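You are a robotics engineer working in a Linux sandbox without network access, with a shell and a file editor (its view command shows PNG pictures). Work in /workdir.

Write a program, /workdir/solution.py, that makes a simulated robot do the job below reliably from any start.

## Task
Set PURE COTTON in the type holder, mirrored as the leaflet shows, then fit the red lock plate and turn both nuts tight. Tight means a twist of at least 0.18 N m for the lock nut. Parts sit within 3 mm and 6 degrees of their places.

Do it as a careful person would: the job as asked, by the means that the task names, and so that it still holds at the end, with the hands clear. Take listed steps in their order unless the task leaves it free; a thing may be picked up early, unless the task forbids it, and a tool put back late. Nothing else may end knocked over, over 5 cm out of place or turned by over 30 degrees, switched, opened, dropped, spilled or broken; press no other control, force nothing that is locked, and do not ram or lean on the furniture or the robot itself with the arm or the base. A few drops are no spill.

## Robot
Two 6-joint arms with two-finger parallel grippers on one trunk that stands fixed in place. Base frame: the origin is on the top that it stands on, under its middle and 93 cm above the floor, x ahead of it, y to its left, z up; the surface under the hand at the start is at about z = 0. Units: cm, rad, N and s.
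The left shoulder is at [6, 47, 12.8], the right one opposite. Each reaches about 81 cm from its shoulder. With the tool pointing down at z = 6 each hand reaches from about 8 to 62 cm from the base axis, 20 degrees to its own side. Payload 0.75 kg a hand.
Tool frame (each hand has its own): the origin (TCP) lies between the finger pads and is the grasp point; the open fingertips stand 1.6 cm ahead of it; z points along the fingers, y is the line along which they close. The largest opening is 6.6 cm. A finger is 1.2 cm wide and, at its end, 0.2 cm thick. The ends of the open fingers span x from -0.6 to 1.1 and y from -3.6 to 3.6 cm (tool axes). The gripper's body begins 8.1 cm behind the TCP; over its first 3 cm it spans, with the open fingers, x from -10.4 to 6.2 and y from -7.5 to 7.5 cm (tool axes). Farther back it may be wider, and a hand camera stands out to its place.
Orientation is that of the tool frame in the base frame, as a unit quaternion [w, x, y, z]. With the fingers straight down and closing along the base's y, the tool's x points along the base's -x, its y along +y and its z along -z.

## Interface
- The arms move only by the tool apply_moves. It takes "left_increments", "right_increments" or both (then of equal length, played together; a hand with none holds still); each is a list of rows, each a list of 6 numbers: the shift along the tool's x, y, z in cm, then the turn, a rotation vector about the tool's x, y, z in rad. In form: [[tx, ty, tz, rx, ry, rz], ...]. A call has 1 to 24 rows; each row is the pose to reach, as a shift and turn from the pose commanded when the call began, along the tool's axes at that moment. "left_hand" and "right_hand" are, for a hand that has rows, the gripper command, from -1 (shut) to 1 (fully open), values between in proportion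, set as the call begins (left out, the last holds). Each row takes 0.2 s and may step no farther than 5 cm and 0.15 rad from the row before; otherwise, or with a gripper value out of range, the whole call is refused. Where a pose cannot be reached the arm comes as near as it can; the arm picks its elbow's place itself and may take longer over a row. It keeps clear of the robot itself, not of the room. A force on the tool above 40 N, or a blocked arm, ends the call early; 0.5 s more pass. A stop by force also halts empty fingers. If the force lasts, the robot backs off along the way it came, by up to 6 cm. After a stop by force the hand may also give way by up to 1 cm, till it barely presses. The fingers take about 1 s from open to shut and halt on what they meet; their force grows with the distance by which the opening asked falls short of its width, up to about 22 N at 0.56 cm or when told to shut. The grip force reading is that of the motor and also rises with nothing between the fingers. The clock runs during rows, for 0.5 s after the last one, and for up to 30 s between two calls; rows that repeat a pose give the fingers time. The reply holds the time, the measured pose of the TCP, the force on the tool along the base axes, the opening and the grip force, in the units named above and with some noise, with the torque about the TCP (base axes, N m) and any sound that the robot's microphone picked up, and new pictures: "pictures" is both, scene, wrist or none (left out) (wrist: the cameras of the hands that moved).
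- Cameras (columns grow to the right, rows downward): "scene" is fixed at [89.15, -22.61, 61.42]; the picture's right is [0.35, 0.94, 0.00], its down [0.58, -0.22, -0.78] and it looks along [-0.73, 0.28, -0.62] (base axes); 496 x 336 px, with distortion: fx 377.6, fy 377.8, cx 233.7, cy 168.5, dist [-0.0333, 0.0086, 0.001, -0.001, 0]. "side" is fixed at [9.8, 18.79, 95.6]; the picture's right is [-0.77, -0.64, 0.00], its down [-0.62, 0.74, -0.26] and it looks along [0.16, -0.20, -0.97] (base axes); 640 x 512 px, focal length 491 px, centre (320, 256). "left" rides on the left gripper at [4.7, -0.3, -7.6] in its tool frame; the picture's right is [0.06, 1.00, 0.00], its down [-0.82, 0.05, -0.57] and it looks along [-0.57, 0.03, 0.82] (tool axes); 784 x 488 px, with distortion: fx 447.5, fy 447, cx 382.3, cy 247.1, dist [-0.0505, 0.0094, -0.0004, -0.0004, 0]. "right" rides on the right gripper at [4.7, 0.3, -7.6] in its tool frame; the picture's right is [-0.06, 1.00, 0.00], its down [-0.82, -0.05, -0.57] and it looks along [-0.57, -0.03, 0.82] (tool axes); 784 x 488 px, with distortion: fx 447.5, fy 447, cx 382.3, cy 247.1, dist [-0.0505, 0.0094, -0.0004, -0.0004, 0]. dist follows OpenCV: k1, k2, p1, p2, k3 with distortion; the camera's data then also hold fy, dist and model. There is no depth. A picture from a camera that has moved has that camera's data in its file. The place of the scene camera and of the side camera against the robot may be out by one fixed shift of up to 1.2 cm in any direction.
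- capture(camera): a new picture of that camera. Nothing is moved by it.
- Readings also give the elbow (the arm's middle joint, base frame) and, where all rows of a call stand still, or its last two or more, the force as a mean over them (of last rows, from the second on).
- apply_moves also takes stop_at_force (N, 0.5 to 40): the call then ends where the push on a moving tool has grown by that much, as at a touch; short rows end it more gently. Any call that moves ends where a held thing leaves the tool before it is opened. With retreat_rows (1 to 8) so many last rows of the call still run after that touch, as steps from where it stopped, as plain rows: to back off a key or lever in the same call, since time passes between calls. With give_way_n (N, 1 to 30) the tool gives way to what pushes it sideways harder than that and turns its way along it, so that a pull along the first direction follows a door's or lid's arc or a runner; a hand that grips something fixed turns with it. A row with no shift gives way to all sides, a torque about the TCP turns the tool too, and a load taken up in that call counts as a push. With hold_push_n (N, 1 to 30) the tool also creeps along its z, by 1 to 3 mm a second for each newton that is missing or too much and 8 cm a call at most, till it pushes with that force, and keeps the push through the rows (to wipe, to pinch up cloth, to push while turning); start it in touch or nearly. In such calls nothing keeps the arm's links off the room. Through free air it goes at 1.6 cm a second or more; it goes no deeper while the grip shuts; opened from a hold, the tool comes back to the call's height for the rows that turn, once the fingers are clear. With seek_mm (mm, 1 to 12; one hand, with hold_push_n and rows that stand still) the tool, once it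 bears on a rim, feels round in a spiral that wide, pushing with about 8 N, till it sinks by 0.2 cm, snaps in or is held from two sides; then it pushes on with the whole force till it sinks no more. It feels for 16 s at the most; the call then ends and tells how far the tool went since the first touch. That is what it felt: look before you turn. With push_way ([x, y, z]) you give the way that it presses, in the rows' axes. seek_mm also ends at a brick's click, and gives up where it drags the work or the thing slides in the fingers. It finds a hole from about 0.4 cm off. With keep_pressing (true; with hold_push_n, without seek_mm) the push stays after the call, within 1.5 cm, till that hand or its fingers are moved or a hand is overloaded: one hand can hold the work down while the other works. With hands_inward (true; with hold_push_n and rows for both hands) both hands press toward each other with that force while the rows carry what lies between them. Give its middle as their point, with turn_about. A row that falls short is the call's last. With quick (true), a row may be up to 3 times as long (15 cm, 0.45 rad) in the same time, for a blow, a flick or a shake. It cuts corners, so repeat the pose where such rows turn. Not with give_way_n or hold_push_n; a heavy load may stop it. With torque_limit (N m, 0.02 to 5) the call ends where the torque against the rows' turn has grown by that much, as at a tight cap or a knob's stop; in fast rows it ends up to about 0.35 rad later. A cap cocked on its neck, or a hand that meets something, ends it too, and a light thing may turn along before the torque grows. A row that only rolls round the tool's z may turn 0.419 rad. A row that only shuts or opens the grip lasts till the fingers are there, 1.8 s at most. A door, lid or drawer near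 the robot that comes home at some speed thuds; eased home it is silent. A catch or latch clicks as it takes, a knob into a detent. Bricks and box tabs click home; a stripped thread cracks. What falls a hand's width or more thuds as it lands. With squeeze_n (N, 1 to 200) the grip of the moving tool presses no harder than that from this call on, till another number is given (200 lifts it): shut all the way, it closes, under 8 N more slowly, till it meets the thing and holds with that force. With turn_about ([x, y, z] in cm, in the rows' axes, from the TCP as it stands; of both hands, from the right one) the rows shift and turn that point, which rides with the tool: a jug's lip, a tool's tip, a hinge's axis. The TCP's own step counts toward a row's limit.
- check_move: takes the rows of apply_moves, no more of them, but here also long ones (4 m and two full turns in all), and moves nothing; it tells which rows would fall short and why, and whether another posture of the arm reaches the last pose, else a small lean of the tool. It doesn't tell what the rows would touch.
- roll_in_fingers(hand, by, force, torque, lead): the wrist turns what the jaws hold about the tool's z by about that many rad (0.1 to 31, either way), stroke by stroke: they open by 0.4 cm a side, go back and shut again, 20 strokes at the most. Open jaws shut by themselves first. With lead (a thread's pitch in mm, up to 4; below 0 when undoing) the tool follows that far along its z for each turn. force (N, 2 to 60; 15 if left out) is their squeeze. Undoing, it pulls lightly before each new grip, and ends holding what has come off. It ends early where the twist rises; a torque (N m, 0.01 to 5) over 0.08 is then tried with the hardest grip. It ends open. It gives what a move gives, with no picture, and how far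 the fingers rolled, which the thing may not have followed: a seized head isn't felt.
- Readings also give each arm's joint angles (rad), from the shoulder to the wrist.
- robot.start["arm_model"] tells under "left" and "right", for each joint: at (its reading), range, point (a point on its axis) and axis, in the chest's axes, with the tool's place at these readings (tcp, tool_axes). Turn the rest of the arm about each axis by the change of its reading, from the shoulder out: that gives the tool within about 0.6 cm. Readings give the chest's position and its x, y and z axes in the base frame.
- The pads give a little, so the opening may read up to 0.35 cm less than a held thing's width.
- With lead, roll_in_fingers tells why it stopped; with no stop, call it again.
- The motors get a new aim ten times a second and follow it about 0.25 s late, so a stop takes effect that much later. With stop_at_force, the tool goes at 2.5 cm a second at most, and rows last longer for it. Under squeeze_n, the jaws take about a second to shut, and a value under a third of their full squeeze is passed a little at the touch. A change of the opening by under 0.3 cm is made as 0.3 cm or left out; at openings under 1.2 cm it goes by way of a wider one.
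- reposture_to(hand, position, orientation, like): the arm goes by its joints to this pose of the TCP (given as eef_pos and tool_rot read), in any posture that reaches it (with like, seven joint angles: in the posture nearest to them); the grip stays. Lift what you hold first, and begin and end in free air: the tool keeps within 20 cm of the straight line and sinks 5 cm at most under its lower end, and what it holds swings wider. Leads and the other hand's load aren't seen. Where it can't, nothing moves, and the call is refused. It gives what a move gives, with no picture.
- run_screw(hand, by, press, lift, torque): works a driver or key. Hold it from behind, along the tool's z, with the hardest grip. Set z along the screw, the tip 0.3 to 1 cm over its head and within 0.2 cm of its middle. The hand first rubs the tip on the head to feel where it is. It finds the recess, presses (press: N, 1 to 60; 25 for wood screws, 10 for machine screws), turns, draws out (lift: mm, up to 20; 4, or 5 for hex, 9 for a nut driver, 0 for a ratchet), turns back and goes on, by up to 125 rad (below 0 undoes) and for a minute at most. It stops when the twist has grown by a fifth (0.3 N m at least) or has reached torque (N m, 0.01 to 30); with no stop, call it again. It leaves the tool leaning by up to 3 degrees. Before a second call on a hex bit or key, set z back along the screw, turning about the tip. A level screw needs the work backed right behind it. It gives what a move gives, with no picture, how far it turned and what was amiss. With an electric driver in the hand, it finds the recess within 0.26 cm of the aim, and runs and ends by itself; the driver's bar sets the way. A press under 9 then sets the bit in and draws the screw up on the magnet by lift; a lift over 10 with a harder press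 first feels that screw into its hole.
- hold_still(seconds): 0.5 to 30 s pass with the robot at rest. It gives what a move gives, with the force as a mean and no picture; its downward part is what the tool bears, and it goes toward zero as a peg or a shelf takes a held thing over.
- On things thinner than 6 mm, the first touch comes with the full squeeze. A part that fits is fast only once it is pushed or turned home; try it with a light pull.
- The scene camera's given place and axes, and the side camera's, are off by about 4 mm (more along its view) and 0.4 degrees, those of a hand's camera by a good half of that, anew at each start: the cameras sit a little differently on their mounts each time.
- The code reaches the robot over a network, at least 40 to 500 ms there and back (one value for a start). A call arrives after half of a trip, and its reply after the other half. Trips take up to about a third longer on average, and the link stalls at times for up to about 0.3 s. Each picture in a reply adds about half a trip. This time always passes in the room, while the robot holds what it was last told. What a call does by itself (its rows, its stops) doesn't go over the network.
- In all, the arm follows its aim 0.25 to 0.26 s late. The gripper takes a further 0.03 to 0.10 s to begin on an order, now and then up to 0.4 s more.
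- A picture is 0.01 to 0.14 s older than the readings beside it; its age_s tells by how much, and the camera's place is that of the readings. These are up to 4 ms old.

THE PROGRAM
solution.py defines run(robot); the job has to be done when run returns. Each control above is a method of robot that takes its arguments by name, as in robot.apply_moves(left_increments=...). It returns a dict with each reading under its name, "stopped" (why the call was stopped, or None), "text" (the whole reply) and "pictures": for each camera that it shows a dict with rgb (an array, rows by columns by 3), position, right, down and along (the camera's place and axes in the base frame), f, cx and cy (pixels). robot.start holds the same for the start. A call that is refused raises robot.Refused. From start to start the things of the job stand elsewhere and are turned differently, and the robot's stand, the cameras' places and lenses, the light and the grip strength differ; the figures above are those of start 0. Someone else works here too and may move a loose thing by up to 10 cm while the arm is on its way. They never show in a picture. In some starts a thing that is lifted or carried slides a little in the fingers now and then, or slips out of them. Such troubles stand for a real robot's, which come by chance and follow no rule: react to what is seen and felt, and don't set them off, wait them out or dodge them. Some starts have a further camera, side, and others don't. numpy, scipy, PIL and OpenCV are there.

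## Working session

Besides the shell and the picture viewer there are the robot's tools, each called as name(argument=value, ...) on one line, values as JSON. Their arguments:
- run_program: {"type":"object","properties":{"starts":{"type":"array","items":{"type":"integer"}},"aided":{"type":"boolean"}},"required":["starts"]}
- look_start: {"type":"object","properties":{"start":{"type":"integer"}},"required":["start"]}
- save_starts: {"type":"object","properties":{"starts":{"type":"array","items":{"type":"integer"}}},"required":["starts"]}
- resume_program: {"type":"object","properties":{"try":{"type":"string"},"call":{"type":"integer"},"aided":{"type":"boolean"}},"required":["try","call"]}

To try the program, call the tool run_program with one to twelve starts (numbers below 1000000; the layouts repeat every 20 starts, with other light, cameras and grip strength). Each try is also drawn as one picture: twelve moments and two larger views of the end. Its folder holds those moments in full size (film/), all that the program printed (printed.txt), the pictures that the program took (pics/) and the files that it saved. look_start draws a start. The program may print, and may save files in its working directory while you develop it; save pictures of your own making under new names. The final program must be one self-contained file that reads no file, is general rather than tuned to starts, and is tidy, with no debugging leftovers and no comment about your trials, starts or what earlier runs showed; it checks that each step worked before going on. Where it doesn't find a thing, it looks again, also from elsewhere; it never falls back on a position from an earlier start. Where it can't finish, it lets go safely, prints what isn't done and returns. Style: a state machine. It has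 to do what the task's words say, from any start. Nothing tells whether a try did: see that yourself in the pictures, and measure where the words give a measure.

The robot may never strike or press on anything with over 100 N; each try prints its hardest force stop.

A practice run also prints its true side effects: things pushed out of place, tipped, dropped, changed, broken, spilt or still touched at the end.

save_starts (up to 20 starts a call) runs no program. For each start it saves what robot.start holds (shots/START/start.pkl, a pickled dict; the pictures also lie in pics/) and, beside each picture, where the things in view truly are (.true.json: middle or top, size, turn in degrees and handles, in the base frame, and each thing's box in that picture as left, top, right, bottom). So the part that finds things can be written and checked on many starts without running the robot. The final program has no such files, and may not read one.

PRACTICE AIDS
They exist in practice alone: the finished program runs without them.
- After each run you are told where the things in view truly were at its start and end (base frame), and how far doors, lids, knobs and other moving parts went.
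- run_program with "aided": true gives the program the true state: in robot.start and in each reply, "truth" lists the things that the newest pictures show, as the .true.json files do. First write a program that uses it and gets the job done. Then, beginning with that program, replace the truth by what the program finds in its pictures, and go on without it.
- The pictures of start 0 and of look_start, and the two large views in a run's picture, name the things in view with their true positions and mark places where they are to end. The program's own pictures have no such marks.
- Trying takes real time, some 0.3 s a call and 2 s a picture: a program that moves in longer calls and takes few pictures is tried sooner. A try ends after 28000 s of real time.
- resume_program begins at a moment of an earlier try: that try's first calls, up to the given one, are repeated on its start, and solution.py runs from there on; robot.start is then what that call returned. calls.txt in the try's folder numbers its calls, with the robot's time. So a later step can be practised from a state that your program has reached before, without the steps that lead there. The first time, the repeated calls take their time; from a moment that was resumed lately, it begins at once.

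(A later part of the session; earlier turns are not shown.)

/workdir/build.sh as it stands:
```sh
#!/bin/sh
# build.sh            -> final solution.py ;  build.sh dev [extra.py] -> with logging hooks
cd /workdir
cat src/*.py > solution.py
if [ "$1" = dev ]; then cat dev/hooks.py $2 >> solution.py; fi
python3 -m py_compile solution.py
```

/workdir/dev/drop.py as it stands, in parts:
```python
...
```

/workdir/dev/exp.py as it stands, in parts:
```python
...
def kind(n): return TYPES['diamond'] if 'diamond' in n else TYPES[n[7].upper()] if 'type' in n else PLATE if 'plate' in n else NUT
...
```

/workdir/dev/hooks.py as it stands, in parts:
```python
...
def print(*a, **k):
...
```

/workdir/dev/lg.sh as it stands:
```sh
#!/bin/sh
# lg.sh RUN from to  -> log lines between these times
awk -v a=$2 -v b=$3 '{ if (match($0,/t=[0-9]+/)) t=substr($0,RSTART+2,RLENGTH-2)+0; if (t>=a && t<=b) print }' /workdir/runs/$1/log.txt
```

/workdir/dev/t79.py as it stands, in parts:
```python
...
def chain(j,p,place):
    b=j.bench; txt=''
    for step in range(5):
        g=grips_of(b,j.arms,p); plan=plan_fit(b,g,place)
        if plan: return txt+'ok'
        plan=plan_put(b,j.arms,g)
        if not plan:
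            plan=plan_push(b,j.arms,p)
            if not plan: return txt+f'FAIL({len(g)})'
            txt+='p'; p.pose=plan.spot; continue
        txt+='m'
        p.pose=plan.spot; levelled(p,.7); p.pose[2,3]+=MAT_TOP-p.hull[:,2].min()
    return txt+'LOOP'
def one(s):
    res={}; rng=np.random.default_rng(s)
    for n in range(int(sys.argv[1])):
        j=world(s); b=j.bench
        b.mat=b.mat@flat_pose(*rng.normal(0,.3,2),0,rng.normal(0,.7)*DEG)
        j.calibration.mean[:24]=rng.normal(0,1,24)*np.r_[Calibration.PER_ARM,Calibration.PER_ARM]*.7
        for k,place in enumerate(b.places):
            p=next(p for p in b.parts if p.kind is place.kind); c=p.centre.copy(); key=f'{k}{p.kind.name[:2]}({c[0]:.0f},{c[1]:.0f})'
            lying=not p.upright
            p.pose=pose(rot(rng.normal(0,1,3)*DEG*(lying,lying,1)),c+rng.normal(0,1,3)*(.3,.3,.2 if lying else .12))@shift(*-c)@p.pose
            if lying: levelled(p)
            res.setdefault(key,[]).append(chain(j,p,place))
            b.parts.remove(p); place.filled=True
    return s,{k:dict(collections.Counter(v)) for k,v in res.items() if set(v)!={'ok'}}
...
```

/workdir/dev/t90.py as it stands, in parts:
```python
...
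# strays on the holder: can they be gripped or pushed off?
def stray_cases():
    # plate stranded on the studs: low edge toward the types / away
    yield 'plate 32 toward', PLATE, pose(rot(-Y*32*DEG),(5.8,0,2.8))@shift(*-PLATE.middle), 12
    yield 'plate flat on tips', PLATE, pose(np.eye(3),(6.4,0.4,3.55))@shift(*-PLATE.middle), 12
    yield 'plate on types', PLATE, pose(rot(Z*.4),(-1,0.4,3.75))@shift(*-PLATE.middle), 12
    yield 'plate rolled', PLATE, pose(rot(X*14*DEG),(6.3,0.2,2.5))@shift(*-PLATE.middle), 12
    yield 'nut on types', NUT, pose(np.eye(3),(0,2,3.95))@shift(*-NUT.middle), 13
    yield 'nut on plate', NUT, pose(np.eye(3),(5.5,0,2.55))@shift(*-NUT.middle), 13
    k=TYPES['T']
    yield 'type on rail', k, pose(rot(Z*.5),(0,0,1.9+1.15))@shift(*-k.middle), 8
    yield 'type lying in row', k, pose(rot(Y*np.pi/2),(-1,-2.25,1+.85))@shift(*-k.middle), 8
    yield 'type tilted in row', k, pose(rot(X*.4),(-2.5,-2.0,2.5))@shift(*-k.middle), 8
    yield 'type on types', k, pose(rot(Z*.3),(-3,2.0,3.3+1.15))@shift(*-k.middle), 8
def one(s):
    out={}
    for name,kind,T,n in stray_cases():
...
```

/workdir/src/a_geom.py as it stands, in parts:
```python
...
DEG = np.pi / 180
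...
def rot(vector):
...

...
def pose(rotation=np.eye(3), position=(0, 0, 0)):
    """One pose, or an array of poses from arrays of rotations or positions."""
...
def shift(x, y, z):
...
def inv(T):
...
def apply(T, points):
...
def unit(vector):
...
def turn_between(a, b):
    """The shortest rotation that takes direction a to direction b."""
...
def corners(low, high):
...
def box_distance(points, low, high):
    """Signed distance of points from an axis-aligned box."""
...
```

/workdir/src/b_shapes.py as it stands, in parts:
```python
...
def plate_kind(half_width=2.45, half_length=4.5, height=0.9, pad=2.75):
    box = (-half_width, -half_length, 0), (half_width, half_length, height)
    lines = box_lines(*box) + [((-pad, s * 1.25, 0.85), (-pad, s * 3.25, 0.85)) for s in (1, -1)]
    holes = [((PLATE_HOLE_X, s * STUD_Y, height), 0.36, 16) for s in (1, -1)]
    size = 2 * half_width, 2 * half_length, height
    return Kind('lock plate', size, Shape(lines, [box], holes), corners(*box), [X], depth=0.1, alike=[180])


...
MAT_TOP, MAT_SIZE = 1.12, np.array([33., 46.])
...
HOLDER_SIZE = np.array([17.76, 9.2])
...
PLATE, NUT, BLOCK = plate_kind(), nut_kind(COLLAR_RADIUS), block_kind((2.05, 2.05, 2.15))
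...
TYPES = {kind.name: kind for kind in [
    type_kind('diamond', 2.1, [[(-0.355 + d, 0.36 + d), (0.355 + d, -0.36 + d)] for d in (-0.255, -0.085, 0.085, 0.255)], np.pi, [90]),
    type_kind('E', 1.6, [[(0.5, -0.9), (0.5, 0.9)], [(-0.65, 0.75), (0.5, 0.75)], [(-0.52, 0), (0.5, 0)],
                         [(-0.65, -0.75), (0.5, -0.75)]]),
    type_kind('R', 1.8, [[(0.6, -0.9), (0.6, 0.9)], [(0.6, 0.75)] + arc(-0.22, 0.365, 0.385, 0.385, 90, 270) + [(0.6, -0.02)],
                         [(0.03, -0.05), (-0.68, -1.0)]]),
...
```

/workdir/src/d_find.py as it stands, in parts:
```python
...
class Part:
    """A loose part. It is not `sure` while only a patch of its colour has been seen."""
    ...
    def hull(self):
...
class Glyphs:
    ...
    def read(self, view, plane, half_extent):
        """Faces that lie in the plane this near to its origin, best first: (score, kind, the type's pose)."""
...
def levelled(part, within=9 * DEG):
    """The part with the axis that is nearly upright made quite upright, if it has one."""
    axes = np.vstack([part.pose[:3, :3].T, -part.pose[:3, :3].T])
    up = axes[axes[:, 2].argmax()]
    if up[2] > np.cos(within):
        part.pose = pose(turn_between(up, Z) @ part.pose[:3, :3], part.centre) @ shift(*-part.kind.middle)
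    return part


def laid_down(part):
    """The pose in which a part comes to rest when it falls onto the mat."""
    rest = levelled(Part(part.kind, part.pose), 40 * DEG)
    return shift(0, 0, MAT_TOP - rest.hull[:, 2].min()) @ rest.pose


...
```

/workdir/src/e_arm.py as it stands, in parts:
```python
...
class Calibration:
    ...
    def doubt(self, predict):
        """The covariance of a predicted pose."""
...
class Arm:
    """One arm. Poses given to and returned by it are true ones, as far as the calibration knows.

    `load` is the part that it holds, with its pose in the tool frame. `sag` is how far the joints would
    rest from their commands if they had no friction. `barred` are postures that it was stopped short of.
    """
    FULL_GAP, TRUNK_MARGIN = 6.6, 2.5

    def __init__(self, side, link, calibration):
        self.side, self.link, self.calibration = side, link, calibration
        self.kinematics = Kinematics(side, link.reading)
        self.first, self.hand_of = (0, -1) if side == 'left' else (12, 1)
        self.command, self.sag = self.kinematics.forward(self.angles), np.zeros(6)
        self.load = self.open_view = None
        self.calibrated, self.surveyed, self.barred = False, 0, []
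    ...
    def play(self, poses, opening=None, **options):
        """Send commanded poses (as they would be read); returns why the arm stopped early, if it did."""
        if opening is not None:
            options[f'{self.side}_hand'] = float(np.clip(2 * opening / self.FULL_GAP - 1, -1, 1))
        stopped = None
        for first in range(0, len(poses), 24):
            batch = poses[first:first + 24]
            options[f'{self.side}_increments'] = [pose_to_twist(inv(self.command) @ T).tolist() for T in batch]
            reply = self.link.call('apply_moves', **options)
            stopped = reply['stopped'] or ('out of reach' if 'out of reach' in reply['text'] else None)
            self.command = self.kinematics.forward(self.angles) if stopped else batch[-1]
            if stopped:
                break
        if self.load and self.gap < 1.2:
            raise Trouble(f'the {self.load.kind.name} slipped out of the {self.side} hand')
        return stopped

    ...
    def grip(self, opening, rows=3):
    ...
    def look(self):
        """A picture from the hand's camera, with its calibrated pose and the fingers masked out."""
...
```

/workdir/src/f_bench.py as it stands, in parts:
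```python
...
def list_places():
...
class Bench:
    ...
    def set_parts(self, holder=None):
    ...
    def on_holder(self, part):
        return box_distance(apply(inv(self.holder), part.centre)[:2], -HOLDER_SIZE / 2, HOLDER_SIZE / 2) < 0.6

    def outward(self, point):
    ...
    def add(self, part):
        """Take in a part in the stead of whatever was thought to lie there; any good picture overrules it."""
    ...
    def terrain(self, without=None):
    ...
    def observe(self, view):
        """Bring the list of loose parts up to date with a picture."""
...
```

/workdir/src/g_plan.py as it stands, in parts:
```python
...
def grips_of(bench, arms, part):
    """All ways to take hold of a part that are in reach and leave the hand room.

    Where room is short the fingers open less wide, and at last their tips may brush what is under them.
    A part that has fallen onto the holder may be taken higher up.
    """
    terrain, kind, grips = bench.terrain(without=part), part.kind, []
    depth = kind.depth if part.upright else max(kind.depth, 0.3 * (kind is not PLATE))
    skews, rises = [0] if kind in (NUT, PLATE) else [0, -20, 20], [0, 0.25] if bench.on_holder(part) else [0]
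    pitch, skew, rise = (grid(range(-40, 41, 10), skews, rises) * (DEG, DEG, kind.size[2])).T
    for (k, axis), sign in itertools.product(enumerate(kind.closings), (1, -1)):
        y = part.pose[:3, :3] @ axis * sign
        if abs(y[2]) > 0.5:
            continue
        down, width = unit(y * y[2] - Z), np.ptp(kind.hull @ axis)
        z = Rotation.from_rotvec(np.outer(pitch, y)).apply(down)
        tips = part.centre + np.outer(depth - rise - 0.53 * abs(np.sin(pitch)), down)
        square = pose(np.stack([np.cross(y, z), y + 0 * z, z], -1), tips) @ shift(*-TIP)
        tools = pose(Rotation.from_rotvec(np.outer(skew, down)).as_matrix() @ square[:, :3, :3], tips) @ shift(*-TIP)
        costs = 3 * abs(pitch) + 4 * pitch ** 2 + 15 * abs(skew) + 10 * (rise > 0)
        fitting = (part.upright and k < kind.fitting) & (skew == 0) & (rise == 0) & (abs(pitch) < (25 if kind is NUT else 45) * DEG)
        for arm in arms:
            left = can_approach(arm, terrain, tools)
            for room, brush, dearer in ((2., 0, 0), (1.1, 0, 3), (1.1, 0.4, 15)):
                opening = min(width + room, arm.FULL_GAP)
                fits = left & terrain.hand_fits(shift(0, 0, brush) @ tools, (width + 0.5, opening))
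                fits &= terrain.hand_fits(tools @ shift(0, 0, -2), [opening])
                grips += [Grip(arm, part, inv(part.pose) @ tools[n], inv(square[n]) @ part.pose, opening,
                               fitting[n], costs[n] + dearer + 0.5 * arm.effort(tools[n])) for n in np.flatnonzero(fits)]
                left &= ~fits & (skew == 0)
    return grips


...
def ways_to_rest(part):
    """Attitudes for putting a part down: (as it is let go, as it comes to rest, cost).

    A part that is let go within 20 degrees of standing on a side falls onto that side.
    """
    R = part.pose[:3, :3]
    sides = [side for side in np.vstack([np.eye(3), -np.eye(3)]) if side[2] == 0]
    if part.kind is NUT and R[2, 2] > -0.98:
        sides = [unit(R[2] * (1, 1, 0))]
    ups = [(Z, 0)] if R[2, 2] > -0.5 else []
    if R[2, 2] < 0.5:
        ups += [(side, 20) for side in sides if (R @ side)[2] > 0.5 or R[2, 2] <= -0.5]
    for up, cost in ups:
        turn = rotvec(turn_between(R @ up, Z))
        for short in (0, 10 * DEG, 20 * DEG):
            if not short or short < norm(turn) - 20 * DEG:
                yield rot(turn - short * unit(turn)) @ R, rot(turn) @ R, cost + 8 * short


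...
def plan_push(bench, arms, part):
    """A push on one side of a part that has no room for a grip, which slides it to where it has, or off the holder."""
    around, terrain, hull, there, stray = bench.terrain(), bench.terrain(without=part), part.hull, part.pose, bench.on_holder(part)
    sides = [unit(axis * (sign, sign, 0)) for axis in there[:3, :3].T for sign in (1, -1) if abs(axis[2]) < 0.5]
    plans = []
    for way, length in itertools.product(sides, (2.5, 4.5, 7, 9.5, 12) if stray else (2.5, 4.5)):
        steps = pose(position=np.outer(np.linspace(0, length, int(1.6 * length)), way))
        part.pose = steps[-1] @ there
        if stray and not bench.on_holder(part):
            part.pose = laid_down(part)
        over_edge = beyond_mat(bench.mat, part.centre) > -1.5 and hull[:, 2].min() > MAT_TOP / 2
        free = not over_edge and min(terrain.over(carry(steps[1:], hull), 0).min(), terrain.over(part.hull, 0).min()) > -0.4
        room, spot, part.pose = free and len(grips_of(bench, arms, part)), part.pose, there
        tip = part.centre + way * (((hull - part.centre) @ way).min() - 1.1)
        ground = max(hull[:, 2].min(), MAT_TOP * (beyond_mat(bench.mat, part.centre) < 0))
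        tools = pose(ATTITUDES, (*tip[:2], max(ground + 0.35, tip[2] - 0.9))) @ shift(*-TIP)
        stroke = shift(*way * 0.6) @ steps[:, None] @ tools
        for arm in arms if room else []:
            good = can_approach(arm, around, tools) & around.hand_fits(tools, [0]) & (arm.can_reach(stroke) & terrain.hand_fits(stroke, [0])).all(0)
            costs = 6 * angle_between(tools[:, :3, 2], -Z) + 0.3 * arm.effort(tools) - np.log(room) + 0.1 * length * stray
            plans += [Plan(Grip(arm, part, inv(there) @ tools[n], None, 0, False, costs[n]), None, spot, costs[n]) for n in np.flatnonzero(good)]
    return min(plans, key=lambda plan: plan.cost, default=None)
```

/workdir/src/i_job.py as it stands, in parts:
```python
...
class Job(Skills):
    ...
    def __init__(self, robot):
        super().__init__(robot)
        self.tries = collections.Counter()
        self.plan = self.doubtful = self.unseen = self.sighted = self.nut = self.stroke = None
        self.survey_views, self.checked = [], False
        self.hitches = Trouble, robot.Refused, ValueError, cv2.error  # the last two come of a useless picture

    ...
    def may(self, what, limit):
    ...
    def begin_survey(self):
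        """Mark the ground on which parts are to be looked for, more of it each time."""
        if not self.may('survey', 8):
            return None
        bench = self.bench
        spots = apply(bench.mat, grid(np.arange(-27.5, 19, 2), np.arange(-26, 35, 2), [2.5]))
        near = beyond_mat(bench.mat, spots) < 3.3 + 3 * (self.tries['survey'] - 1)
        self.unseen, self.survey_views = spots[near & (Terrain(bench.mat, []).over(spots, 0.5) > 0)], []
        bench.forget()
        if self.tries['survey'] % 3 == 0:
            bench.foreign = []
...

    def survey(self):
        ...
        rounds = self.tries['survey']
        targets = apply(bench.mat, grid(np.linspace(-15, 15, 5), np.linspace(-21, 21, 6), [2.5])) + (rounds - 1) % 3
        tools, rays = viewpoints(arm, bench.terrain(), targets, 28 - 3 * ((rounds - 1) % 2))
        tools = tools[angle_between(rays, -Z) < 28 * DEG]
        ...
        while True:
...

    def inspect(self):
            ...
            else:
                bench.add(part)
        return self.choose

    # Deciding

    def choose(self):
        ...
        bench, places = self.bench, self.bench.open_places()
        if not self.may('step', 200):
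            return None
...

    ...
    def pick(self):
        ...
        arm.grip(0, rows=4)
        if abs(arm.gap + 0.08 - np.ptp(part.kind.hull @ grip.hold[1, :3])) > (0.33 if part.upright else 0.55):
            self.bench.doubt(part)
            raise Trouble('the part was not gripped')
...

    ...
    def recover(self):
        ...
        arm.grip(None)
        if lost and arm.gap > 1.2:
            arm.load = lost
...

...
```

View /workdir/view/a.png

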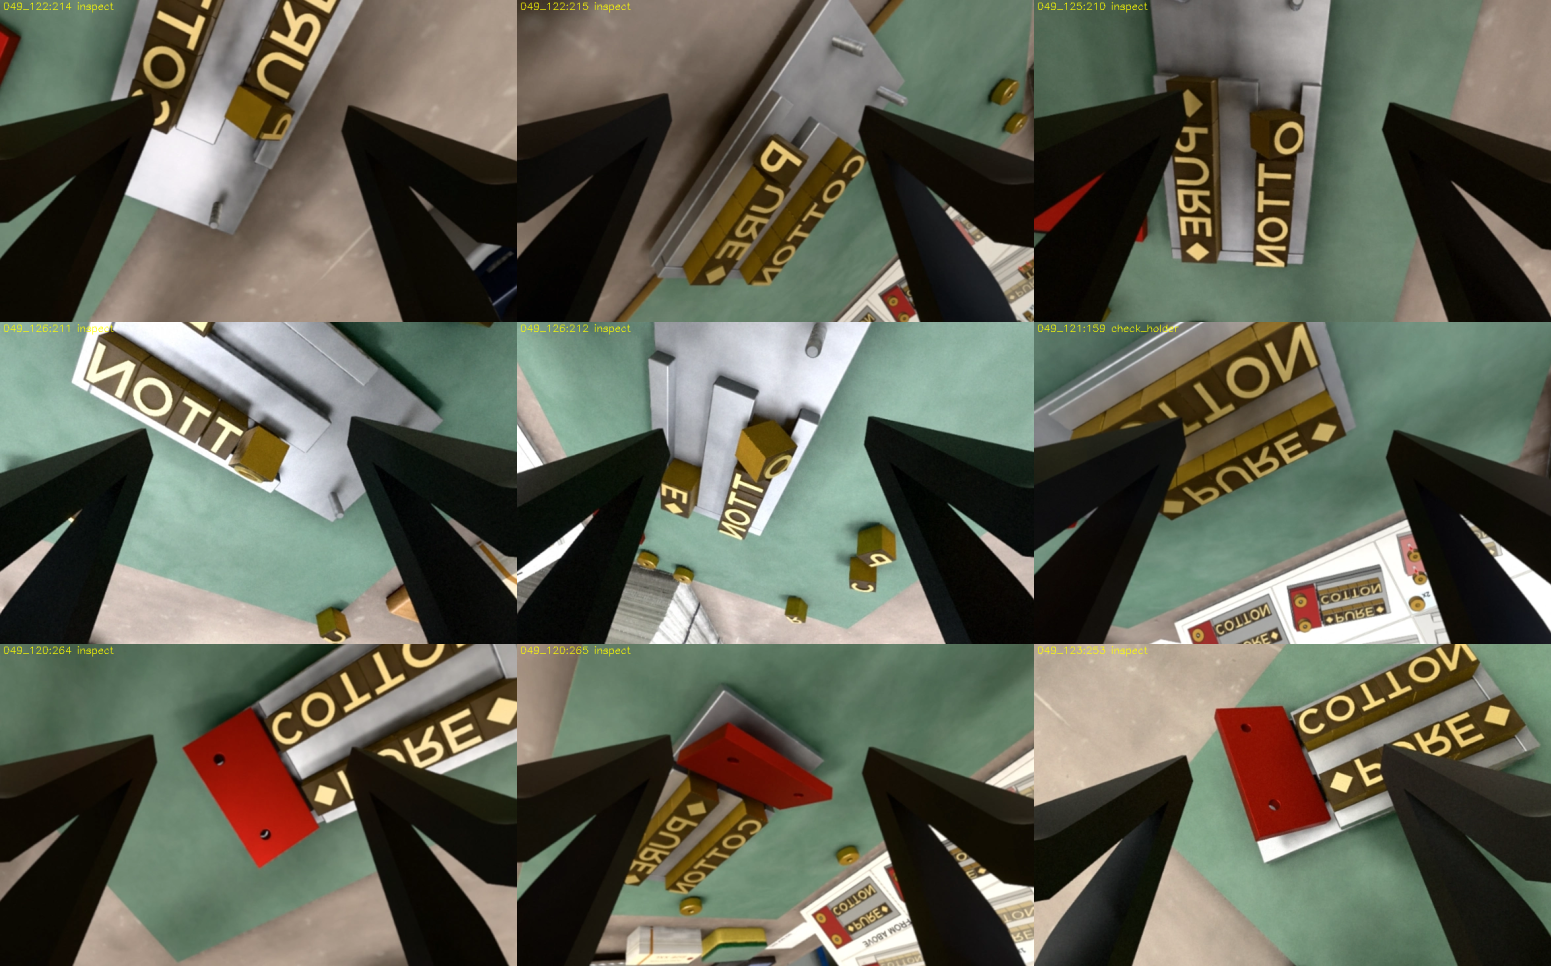

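```bash
cd /workdir; python3 - <<'EOF'
import glob,re
for f in sorted(glob.glob('runs/*/log.txt')):
    L=open(f).read().split('\n')
    for i,l in enumerate(L):
        if 'slipped out' in l and not any('DROP' in x for x in L[i-3:i]):
            j=max(k for k in range(i) if L[k].startswith('pick t='))
            steps=[x.split()[0] for x in L[j+1:i] if x.strip() and not x.strip().startswith(('reply','holder','load'))]
            print(f.split('/')[1],l[:60],'|',' '.join(steps)[:100])
EOF
echo; dev/lg.sh 049_start123 1054 1120 | cut -c1-150
```

```text
023_start124 set_part: the E slipped out of the right hand | nudge nudge steer nudge steer shut nudge set_part
024_start126 put_aside: the N slipped out of the right hand | nudge nudge steer nudge steer shut nudge put_aside
024_start128 pick: the diamond slipped out of the right hand | nudge nudge steer nudge steer shut
024_start128 pick: the type slipped out of the right hand | nudge nudge steer nudge nudge steer shut
024_start131 pick: the N slipped out of the right hand | nudge nudge steer nudge steer shut
025_start135 pick: the T slipped out of the right hand | nudge nudge steer nudge nudge steer shut
025_start135 pick: the lock nut slipped out of the right hand | nudge nudge steer nudge steer shut
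025_start136 pick: the diamond slipped out of the left hand | nudge nudge steer nudge steer shut
025_start136 pick: the lock nut slipped out of the left hand | nudge nudge steer nudge steer shut
027_start110 pick: the lock nut slipped out of the right hand | shut
030_start148 pick: the lock nut slipped out of the right hand | shut
030_start148 pick: the lock nut slipped out of the right hand | shut
031_start160 pick: the lock nut slipped out of the right hand | shut
033_start163 pick: the lock nut slipped out of the left hand | shut
034_start171 pick: the O slipped out of the right hand | shut
048_start342 find_holder: the lock plate slipped out of the left hand | shut nudge set_part look nudge steer look MISAIM thread_on nudge steer nudge nudge nudge steer look 
048_start342 find_holder: the lock plate slipped out of the right hand | shut nudge set_part look nudge steer look MISAIM thread_on nudge nudge nudge steer nudge nudge nudge
048_start342 set_part: the lock plate slipped out of the left hand | shut nudge set_part look
049_start127 pick: the C slipped out of the left hand | shut
049_start127 pick: the E slipped out of the right hand | shut
049_start128 set_part: the diamond slipped out of the right hand | shut nudge set_part
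049_start128 set_part: the E slipped out of the right hand | shut nudge set_part
049_start128 pick: the R slipped out of the left hand | shut
049_start128 put_aside: the lock plate slipped out of the left hand | shut nudge put_aside
049_start128 set_part: the lock plate slipped out of the right hand | shut nudge

   look #132 right t=1054
   mat [37.25  0.25] 0.0 parts 9
      ?type@[ 46.95 -28.34   1.07]y0t0
      ?type@[ 49.35 -28.25   1.08]y0t0
      ?type@[ 52.17 -28.28   1.08]y0t0
      ?type@[ 54.79 -28.49   1.07]y0t0
      lock nut@[47.79 -9.87  1.79]y0t0
      ?type@[ 27.9  -28.45   1.07]y0t0
      ?type@[ 29.3  -30.14   1.07]y0t0
      ?type@[19.79  6.43  1.07]y0t0
      ?lock plate@[26.71  7.4   1.57]y0t0
inspect t=1054 cpu=77 right
   ?lock plate@[26.71  7.4   1.57]y0t0
   look #133 right t=1059
   look #134 right t=1064
      identify 0.81 lock plate@[26.98  4.3   4.09]y-177t34
approach t=1064 cpu=84 right
   right lock plate@[26.98  4.3   4.09]y-177t34 -> aside [26.21 16.28  1.12] tilt 0 tooltilt 24 open 0.0 cost 1.0
   look #135 right t=1075
      searched 0.93 n218 moved [ 0.02 -0.1  -0.09  0.02  0.06 -0.16]
      confirm lock plate@[26.91  4.39  4.02]y-177t34
go_down t=1075 cpu=85 right
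         nudge miss [ 0.37  0.19 -0.25]  F [ 3.  3. -2.] t=1079
         nudge miss [-0.15  0.1  -0.11]  F [ 1.  1. -0.] t=1082
         nudge miss [-0.01 -0.13  0.01] trim F [-1. -2. -1.] t=1083
        steer [-0.02 -0.02 -0.07]
         nudge miss [-0.02  0.16 -0.  ]  F [ 1.  2. -2.] t=1086
         nudge miss [ 0.08 -0.07  0.01] trim F [-5. -8.  0.] t=1087
        steer [ 0.05 -0.04  0.06]
push t=1087 cpu=86 right
         nudge miss [ 0.02  0.12 -0.18]  F [ 2.  4. -2.] t=1090
        steer [ 0.02  0.12 -0.18]
         nudge miss [-0.08  0.46 -0.18]  F [-2.  2.  1.] t=1092
         nudge miss [-0.07  0.15 -0.1 ]  F [-1.  1.  0.] t=1094
        steer [-0.07  0.15 -0.1 ]
         nudge miss [ 0.11  0.09 -0.16]  F [ 2.  6. -1.] t=1096
        steer [ 0.11  0.09 -0.16]
         nudge miss [ 0.12 -0.13 -0.07]  F [-1.  1.  2.] t=1098
        steer [ 0.12 -0.13 -0.07]
         nudge miss [ 0.19 -0.09  0.04]  F [ 6. 11. -2.] t=1100
        steer [ 0.19 -0.09  0.04]
         nudge miss [ 0.07 -0.03  0.14]  F [10. 16. -1.] t=1102
        steer [ 0.07 -0.03  0.14]
         nudge miss [-0.07 -0.09 -0.13]  F [-5. -3.  3.] t=1104
        steer [-0.07 -0.09 -0.13]
         nudge miss [ 0.03 -0.11  0.21]  F [11. 16. -2.] t=1107
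        steer [ 0.03 -0.11  0.21]
         nudge miss [ 0.12 -0.05  0.09]  F [12. 20. -2.] t=1109
        steer [ 0.12 -0.05  0.09]
         nudge miss [-0.18 -0.05  0.37]  F [3. 6. 2.] t=1111
         nudge miss [-0.12 -0.05 -0.15]  F [4. 5. 0.] t=1113
        steer [-0.12 -0.05 -0.15]
         nudge miss [-0.05 -0.05 -0.49]  F [-11. -16.   1.] t=1116
   look #136 right t=1118
check_holder t=1118 cpu=86 right
```

```bash
cd /workdir; python3 - <<'EOF'
def sub(p,a,b):
    s=open(p).read(); assert s.count(a)==1,(p,a,s.count(a)); open(p,'w').write(s.replace(a,b))
g='src/g_plan.py'
sub(g,"    A part that has fallen onto the holder may be taken higher up.\n","    A stray, which has fallen onto the holder, may be taken higher up and from a flatter angle.\n")
sub(g,"    terrain, kind, grips = bench.terrain(without=part), part.kind, []\n","    terrain, kind, stray, grips = bench.terrain(without=part), part.kind, bench.on_holder(part), []\n")
sub(g,"[0, 0.25] if bench.on_holder(part) else [0]","[0, 0.25] if stray else [0]")
sub(g,"        if abs(y[2]) > 0.5:\n","        if abs(y[2]) > (0.9 if stray else 0.5):\n")
sub(g,"costs = 3 * abs(pitch) + 4 * pitch ** 2 + 15 * abs(skew) + 10 * (rise > 0)","costs = 3 * abs(pitch) + 4 * pitch ** 2 + 15 * abs(skew) + 10 * (rise > 0) + 8 * y[2] ** 2")
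sub(g,"""    R = part.pose[:3, :3]
    sides =""","""    R = part.pose[:3, :3]
    if part.kind is PLATE:
        yield from ((rot(Y * tilt * DEG), np.eye(3), 15) for tilt in (50, -50))
    sides =""")
sub(g,"    A part that is let go within 20 degrees of standing on a side falls onto that side.\n","    A part that is let go within 20 degrees of standing on a side falls onto that side; the plate does from farther.\n")
sub(g,"(2.5, 4.5, 7, 9.5, 12) if stray else (2.5, 4.5)","(2.5, 4.5)")
sub(g," - np.log(room) + 0.1 * length * stray"," - np.log(room)")
sub('src/b_shapes.py',"corners(*box), [X], depth=0.1","corners(*box), [X, Z], depth=0.1")
sub('src/f_bench.py',"""        return box_distance(apply(inv(self.holder), part.centre)[:2], -HOLDER_SIZE / 2, HOLDER_SIZE / 2) < 0.6
""","""        \"\"\"Whether a part lies on the holder or leans on it.\"\"\"
        points = apply(inv(self.holder), [part.centre, *part.hull])[:, :2]
        outside = box_distance(points, -HOLDER_SIZE / 2, HOLDER_SIZE / 2)
        return outside[0] < 0.6 or part.sure and outside.min() < -0.5
""")
EOF
cd dev; python3 - <<'EOF'
s=open('t90.py').read()
a=s.index('def stray_cases'); b=s.index('def one')
s=s[:a]+'''def stray_cases():
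    def at(kind,R,c): return pose(R,c)@shift(*-kind.middle)
    yield 'plate 32', PLATE, at(PLATE,rot(-Y*33*DEG),(5.85,0,2.72)), 12
    yield 'plate B', PLATE, at(PLATE,rot(Y*14*DEG)@rot(Z*.07),(10.3,-1,1.08)), 12
    yield 'plate side', PLATE, at(PLATE,rot(X*25*DEG)@rot(Z*np.pi/2),(0,-5.9,1.5)), 12
    yield 'plate side2', PLATE, at(PLATE,rot(X*25*DEG),(-2,-7,2.3)), 12
    k=TYPES['O']; x=list_places()[10].spot[0,3]+.1
    yield 'O 50 out', k, at(k,rot(X*50*DEG),(x,-2.7,2.6)), 10
    yield 'O 32 out', k, at(k,rot(X*32*DEG),(x,-2.4,2.55)), 10
    yield 'O 32 in', k, at(k,rot(-X*32*DEG),(x,-2.1,2.55)), 10
    yield 'O 50 in', k, at(k,rot(-X*50*DEG),(x,-1.8,2.6)), 10
    k=TYPES['P']; x=list_places()[4].spot[0,3]+.1
    yield 'P 50 out', k, at(k,rot(-X*50*DEG),(x,2.7,2.6)), 4
    yield 'P 32 out', k, at(k,rot(-X*32*DEG),(x,2.4,2.55)), 4
'''+s[b:]
open('t90.py','w').write(s)
EOF
timeout 570 python3 t90.py
```

```text
0 ['10:put', '29:put', '0:FAIL', '44:put', '2:put', '17:put', '0:FAIL', '4:put', '0:FAIL', '16:put']
1 ['12:put', '23:put', '0:push[4. 0.]', '64:put', '0:FAIL', '10:put', '0:FAIL', '0:FAIL', '0:FAIL', '12:put']
2 ['0:push[ 0. -4.]', '24:put', '0:FAIL', '60:put', '0:FAIL', '20:put', '3:put', '0:FAIL', '0:FAIL', '21:put']
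3 ['2:push[0. 4.]', '0:FAIL', '0:FAIL', '40:put', '0:FAIL', '13:put', '2:put', '0:FAIL', '0:FAIL', '20:put']
4 ['12:put', '23:put', '0:FAIL', '64:put', '0:FAIL', '10:put', '0:FAIL', '0:FAIL', '0:FAIL', '11:put']
5 ['8:put', '23:put', '0:push[4. 0.]', '60:put', '0:FAIL', '14:put', '2:put', '0:FAIL', '0:FAIL', '16:put']
6 ['8:put', '22:put', '0:FAIL', '52:put', '0:FAIL', '15:put', '0:FAIL', '0:FAIL', '0:FAIL', '5:put']
7 ['8:put', '23:put', '0:push[4. 0.]', '60:put', '0:FAIL', '14:put', '2:put', '0:FAIL', '0:FAIL', '16:put']
8 ['1:put', '23:put', '0:FAIL', '60:put', '0:FAIL', '14:put', '2:put', '0:FAIL', '0:FAIL', '16:put']
9 ['0:push[0. 4.]', '23:put', '0:push[4. 0.]', '64:put', '0:FAIL', '10:put', '0:FAIL', '0:FAIL', '0:FAIL', '12:put']
10 ['8:put', '23:put', '0:push[4. 0.]', '60:put', '0:FAIL', '14:put', '2:put', '0:FAIL', '0:FAIL', '16:put']
11 ['12:put', '18:put', '0:FAIL', '56:put', '0:FAIL', '17:put', '2:put', '0:FAIL', '0:FAIL', '16:put']
12 ['12:put', '23:put', '0:push[4. 0.]', '64:put', '0:FAIL', '10:put', '0:FAIL', '0:FAIL', '0:FAIL', '12:put']
13 ['16:put', '17:put', '0:FAIL', '40:put', '0:FAIL', '22:put', '1:put', '2:put', '0:FAIL', '5:put']
14 ['12:put', '6:put', '0:FAIL', '30:put', '0:FAIL', '22:put', '2:put', '0:FAIL', '0:FAIL', '6:put']
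15 ['8:put', '21:put', '0:FAIL', '59:put', '0:FAIL', '14:put', '2:put', '0:FAIL', '0:FAIL', '16:put']
16 ['12:put', '23:put', '0:push[4. 0.]', '64:put', '0:FAIL', '10:put', '0:FAIL', '0:FAIL', '0:FAIL', '12:put']
17 ['3:put', '22:put', '0:FAIL', '56:put', '0:FAIL', '19:put', '3:put', '0:FAIL', '0:FAIL', '20:put']
18 ['12:put', '25:put', '0:FAIL', '28:put', '0:FAIL', '10:put', '1:put', '0:FAIL', '0:FAIL', '12:put']
19 ['8:put', '23:put', '0:push[4. 0.]', '60:put', '0:FAIL', '14:put', '2:put', '0:FAIL', '0:FAIL', '16:put']
```

```bash
cd /workdir; grep -h "shut gap" runs/04[0-9]*/log.txt | awk '{print $3}' | sort -n | head -5; python3 - <<'EOF'
def sub(p,a,b):
    s=open(p).read(); assert s.count(a)==1,(p,a,s.count(a)); open(p,'w').write(s.replace(a,b))
g='src/g_plan.py'
sub(g,"    A stray, which has fallen onto the holder, may be taken higher up and from a flatter angle.\n",
"    A stray, which has fallen onto the holder, may be taken higher up, from a flatter angle or across its corners.\n")
sub(g,"""    for (k, axis), sign in itertools.product(enumerate(kind.closings), (1, -1)):
        y = part.pose[:3, :3] @ axis * sign
        if abs(y[2]) > (0.9 if stray else 0.5):
            continue
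        down, width = unit(y * y[2] - Z), np.ptp(kind.hull @ axis)
""","""    closings = [part.pose[:3, :3] @ axis for axis in kind.closings]
    closings += [unit(y * (1, 1, 0)) for y in closings if stray and kind is not PLATE and 0.3 < abs(y[2]) < 0.9]
    for (k, closing), sign in itertools.product(enumerate(closings), (1, -1)):
        y = closing * sign
        if abs(y[2]) > (0.9 if stray else 0.5):
            continue
        down, width = unit(y * y[2] - Z), np.ptp(part.hull @ y)
""")
sub(g,"+ 10 * (rise > 0) + 8 * y[2] ** 2","+ 10 * (rise > 0) + 8 * y[2] ** 2 + 8 * (k >= len(kind.closings))")
e='src/e_arm.py'
sub(e,"FULL_GAP, TRUNK_MARGIN = 6.6, 2.5","FULL_GAP, EMPTY_GAP, TRUNK_MARGIN = 6.6, 0.5, 2.5")
sub(e,"if self.load and self.gap < 1.2:","if self.load and self.gap < self.EMPTY_GAP:")
i='src/i_job.py'
sub(i,"if lost and arm.gap > 1.2:","if lost and arm.gap > arm.EMPTY_GAP:")
sub(i,"""        if abs(arm.gap + 0.08 - np.ptp(part.kind.hull @ grip.hold[1, :3])) > (0.33 if part.upright else 0.55):
""","""        within = 0.33 if part.upright else 1.3 if self.bench.on_holder(part) else 0.55
        if arm.gap < arm.EMPTY_GAP or abs(arm.gap + 0.08 - np.ptp(part.kind.hull @ grip.hold[1, :3])) > within:
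""")
sub(i,"""        bench.add(part)
        if not part.upright:
            bench.doubt(part)
        bench.observe(arm.look())""","""        bench.add(part)
        bench.doubt(part)
        bench.observe(arm.look())""")
EOF
cd dev; timeout 570 python3 t90.py 0 1 2 3 6 13 14 18; grep -n "tries\['survey'\]\|may('survey\|surveyed" ../src/*.py
```

```text
1.5
1.5
1.5
1.51
1.51
0 ['10:put', '29:put', '0:FAIL', '44:put', '156:FAIL', '181:put', '118:put', '88:put', '172:FAIL', '176:FAIL']
1 ['12:put', '23:put', '0:push[4. 0.]', '64:put', '168:FAIL', '154:FAIL', '114:put', '90:put', '148:FAIL', '174:FAIL']
2 ['0:push[ 0. -4.]', '24:put', '0:FAIL', '60:put', '170:FAIL', '164:put', '99:put', '76:put', '174:FAIL', '163:FAIL']
3 ['2:push[0. 4.]', '0:FAIL', '0:FAIL', '40:put', '166:FAIL', '165:put', '106:put', '78:put', '230:FAIL', '200:FAIL']
6 ['8:put', '22:put', '0:FAIL', '52:put', '136:FAIL', '129:put', '94:put', '62:put', '130:FAIL', '141:FAIL']
13 ['16:put', '17:put', '0:FAIL', '40:put', '220:FAIL', '236:put', '171:put', '136:put', '244:FAIL', '249:FAIL']
14 ['12:put', '6:put', '0:FAIL', '30:put', '220:FAIL', '198:put', '150:put', '130:put', '220:FAIL', '212:FAIL']
18 ['12:put', '25:put', '0:FAIL', '28:put', '142:FAIL', '120:put', '93:put', '74:put', '176:FAIL', '186:FAIL']
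../src/e_arm.py:137:        self.calibrated, self.surveyed, self.barred = False, 0, []
../src/i_job.py:82:        if not self.may('survey', 8):
../src/i_job.py:86:        near = beyond_mat(bench.mat, spots) < 3.3 + 3 * (self.tries['survey'] - 1)
../src/i_job.py:89:        if self.tries['survey'] % 3 == 0:
../src/i_job.py:96:        rounds = self.tries['survey']
../src/i_job.py:101:        last = all(other.surveyed == rounds or other is arm for other in self.arms)
../src/i_job.py:109:        arm.surveyed = rounds
../src/i_job.py:131:            bearing = np.arctan2(-outward[1], -outward[0]) + (turn + 40 * self.tries['survey'] - 40) * DEG
../src/i_job.py:179:        if not self.tries['survey']:
```

```bash
cd /workdir; python3 - <<'EOF'
def sub(p,a,b):
    s=open(p).read(); assert s.count(a)==1,(p,a,s.count(a)); open(p,'w').write(s.replace(a,b))
g='src/g_plan.py'
sub(g,"""    closings = [part.pose[:3, :3] @ axis for axis in kind.closings]
    closings += [unit(y * (1, 1, 0)) for y in closings if stray and kind is not PLATE and 0.3 < abs(y[2]) < 0.9]
    for (k, closing), sign in itertools.product(enumerate(closings), (1, -1)):
        y = closing * sign
""","""    guises = [(part.pose, 0)]
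    if stray and kind is not PLATE and abs(part.pose[2, :3]).max() < 0.95:
        guises.append((laid_level(part, 60 * DEG).pose, 8))
    for (guise, awkward), (k, axis), sign in itertools.product(guises, enumerate(kind.closings), (1, -1)):
        y = guise[:3, :3] @ axis * sign
""")
sub(g,"+ 8 * (k >= len(kind.closings))","+ awkward")
sub(g,"inv(square[n]) @ part.pose, opening","inv(square[n]) @ guise, opening")
sub(g,"    if R[2, 2] < 0.5:\n","    if R[2, 2] < 0.75:\n")
sub(g,"    A stray, which has fallen onto the holder, may be taken higher up, from a flatter angle or across its corners.\n",
"    A stray, which has fallen onto the holder, may be taken higher up, from a flatter angle, or as if it\n    lay level, which the fingers then see to.\n")
d='src/d_find.py'
sub(d,'''    """The part with the axis that is nearly upright made quite upright, if it has one."""
    axes = np.vstack([part.pose[:3, :3].T, -part.pose[:3, :3].T])
    up = axes[axes[:, 2].argmax()]
    if up[2] > np.cos(within):
        part.pose = pose(turn_between(up, Z) @ part.pose[:3, :3], part.centre) @ shift(*-part.kind.middle)
    return part
''','''    """The part with the axis that is nearly upright made quite upright, if it has one."""
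    axes = np.vstack([part.pose[:3, :3].T, -part.pose[:3, :3].T])
    up = axes[axes[:, 2].argmax()]
    if up[2] < np.cos(within):
        return part
    return Part(part.kind, pose(turn_between(up, Z) @ part.pose[:3, :3], part.centre) @ shift(*-part.kind.middle))
''')
sub(d,"rest = levelled(Part(part.kind, part.pose), 40 * DEG)","rest = levelled(part, 40 * DEG)")
sub(g,"laid_level(part, 60","levelled(part, 60")
sub('dev/t79.py',"p.pose=plan.spot; levelled(p,.7); p.pose[2,3]+=MAT_TOP-p.hull[:,2].min()","p.pose=plan.spot; p.pose=laid_down(p)")
sub('dev/t79.py',"if lying: levelled(p)","if lying: p.pose=levelled(p).pose")
EOF
grep -n "levelled" src/*.py; cd dev; timeout 570 python3 t90.py 0 1 2 3 6 13 14 18
```

```text
src/d_find.py:213:def levelled(part, within=9 * DEG):
src/d_find.py:224:    rest = levelled(part, 40 * DEG)
src/g_plan.py:45:        guises.append((levelled(part, 60 * DEG).pose, 8))
src/i_job.py:146:                part, clear = part and levelled(part), True
0 ['10:put', '29:put', '0:FAIL', '44:put', '81:put', '99:put', '59:put', '50:put', '86:put', '96:put']
1 ['12:put', '23:put', '0:push[4. 0.]', '64:put', '84:put', '82:put', '57:put', '45:put', '74:put', '93:put']
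2 ['0:push[ 0. -4.]', '24:put', '0:FAIL', '60:put', '85:put', '92:put', '51:put', '38:put', '87:put', '92:put']
3 ['2:push[0. 4.]', '0:FAIL', '0:FAIL', '40:put', '83:put', '89:put', '54:put', '39:put', '115:put', '110:put']
6 ['8:put', '22:put', '0:FAIL', '52:put', '68:put', '72:put', '47:put', '31:put', '65:put', '73:put']
13 ['16:put', '17:put', '0:FAIL', '40:put', '110:put', '129:put', '86:put', '71:put', '122:put', '127:put']
14 ['12:put', '6:put', '0:FAIL', '30:put', '110:put', '110:put', '76:put', '65:put', '110:put', '109:put']
18 ['12:put', '25:put', '0:FAIL', '28:put', '71:put', '65:put', '47:put', '37:put', '88:put', '99:put']
```

```bash
cd /workdir; python3 - <<'EOF'
def sub(p,a,b):
    s=open(p).read(); assert s.count(a)==1,(p,a,s.count(a)); open(p,'w').write(s.replace(a,b))
i='src/i_job.py'
sub(i,'''        """Mark the ground on which parts are to be looked for, more of it each time."""
        if not self.may('survey', 8):
            return None
        bench = self.bench
''','''        """Mark the ground on which parts are to be looked for, more of it each time that the job has not got on."""
        bench = self.bench
        stage = 'survey', len(bench.set_parts())
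        if not self.may(stage, 7):
            return None
        self.searches, self.surveyed = self.tries[stage], set()
''')
sub(i,"3.3 + 3 * (self.tries['survey'] - 1)","3.3 + 3 * (self.searches - 1)")
sub(i,"if self.tries['survey'] % 3 == 0:","if self.searches % 3 == 0:")
sub(i,"        rounds = self.tries['survey']\n","        again = self.searches - 1\n")
sub(i,"+ (rounds - 1) % 3\n","+ again % 3\n")
sub(i,"28 - 3 * ((rounds - 1) % 2))","28 - 3 * (again % 2))")
sub(i,"        last = all(other.surveyed == rounds or other is arm for other in self.arms)\n","        self.surveyed.add(arm)\n        last = len(self.surveyed) == len(self.arms)\n")
sub(i,"        arm.surveyed = rounds\n","")
sub(i,"(turn + 40 * self.tries['survey'] - 40)","(turn + 40 * (self.searches - 1))")
sub(i,"        if not self.tries['survey']:\n","        if not self.searches:\n")
sub(i,"        self.survey_views, self.checked = [], False\n","        self.searches, self.surveyed, self.survey_views, self.checked = 0, set(), [], False\n")
sub(i,"self.may('step', 200)","self.may('step', 250)")
sub('src/e_arm.py',"self.calibrated, self.surveyed, self.barred = False, 0, []","self.calibrated, self.barred = False, []")
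EOF
./build.sh dev dev/drop.py; cd dev; timeout 560 python3 t79.py 1
```

```text
0 {'0di(20,21)': {'mok': 1}, '2R(52,9)': {'mmok': 1}, '4P(44,15)': {'mok': 1}}
1 {'2R(18,5)': {'mok': 1}, '8T(54,-3)': {'mok': 1}}
2 {}
3 {'8T(18,-21)': {'mok': 1}, '9T(18,24)': {'mok': 1}, '14lo(20,6)': {'mok': 1}}
4 {'1E(24,-26)': {'mmok': 1}, '12lo(20,22)': {'mok': 1}}
5 {'0di(42,18)': {'mok': 1}, '7O(14,6)': {'mmok': 1}}
6 {'4P(56,-6)': {'mmok': 1}, '6N(18,-17)': {'mok': 1}, '12lo(51,10)': {'mok': 1}, '13lo(44,21)': {'mok': 1}, '14lo(49,19)': {'mok': 1}}
7 {'1E(30,-30)': {'mmok': 1}, '2R(14,17)': {'mok': 1}, '11C(39,15)': {'mok': 1}}
8 {'3U(13,-12)': {'mok': 1}, '5di(13,-24)': {'mok': 1}, '10O(29,-30)': {'mmok': 1}, '11C(13,-5)': {'mmok': 1}}
9 {'2R(56,12)': {'mmok': 1}, '4P(19,-9)': {'mok': 1}, '9T(54,-0)': {'mok': 1}}
10 {}
11 {'1E(54,-13)': {'mok': 1}, '3U(33,-25)': {'mmok': 1}, '6N(42,-25)': {'mmok': 1}, '12lo(48,6)': {'mok': 1}}
12 {'7O(19,13)': {'mok': 1}, '9T(27,9)': {'mok': 1}}
13 {'5di(32,-30)': {'mmok': 1}}
14 {'0di(19,21)': {'mok': 1}, '2R(30,26)': {'mok': 1}, '6N(41,-25)': {'mmok': 1}}
15 {'11C(14,-12)': {'mok': 1}}
16 {'6N(19,-17)': {'mok': 1}}
17 {'3U(33,-25)': {'mmok': 1}, '4P(26,26)': {'mok': 1}, '8T(39,-25)': {'mmok': 1}}
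18 {'2R(19,19)': {'mok': 1}, '4P(19,-1)': {'mok': 1}, '11C(44,19)': {'mok': 1}}
19 {'7O(13,4)': {'mmok': 1}, '12lo(43,15)': {'pmok': 1}}
```

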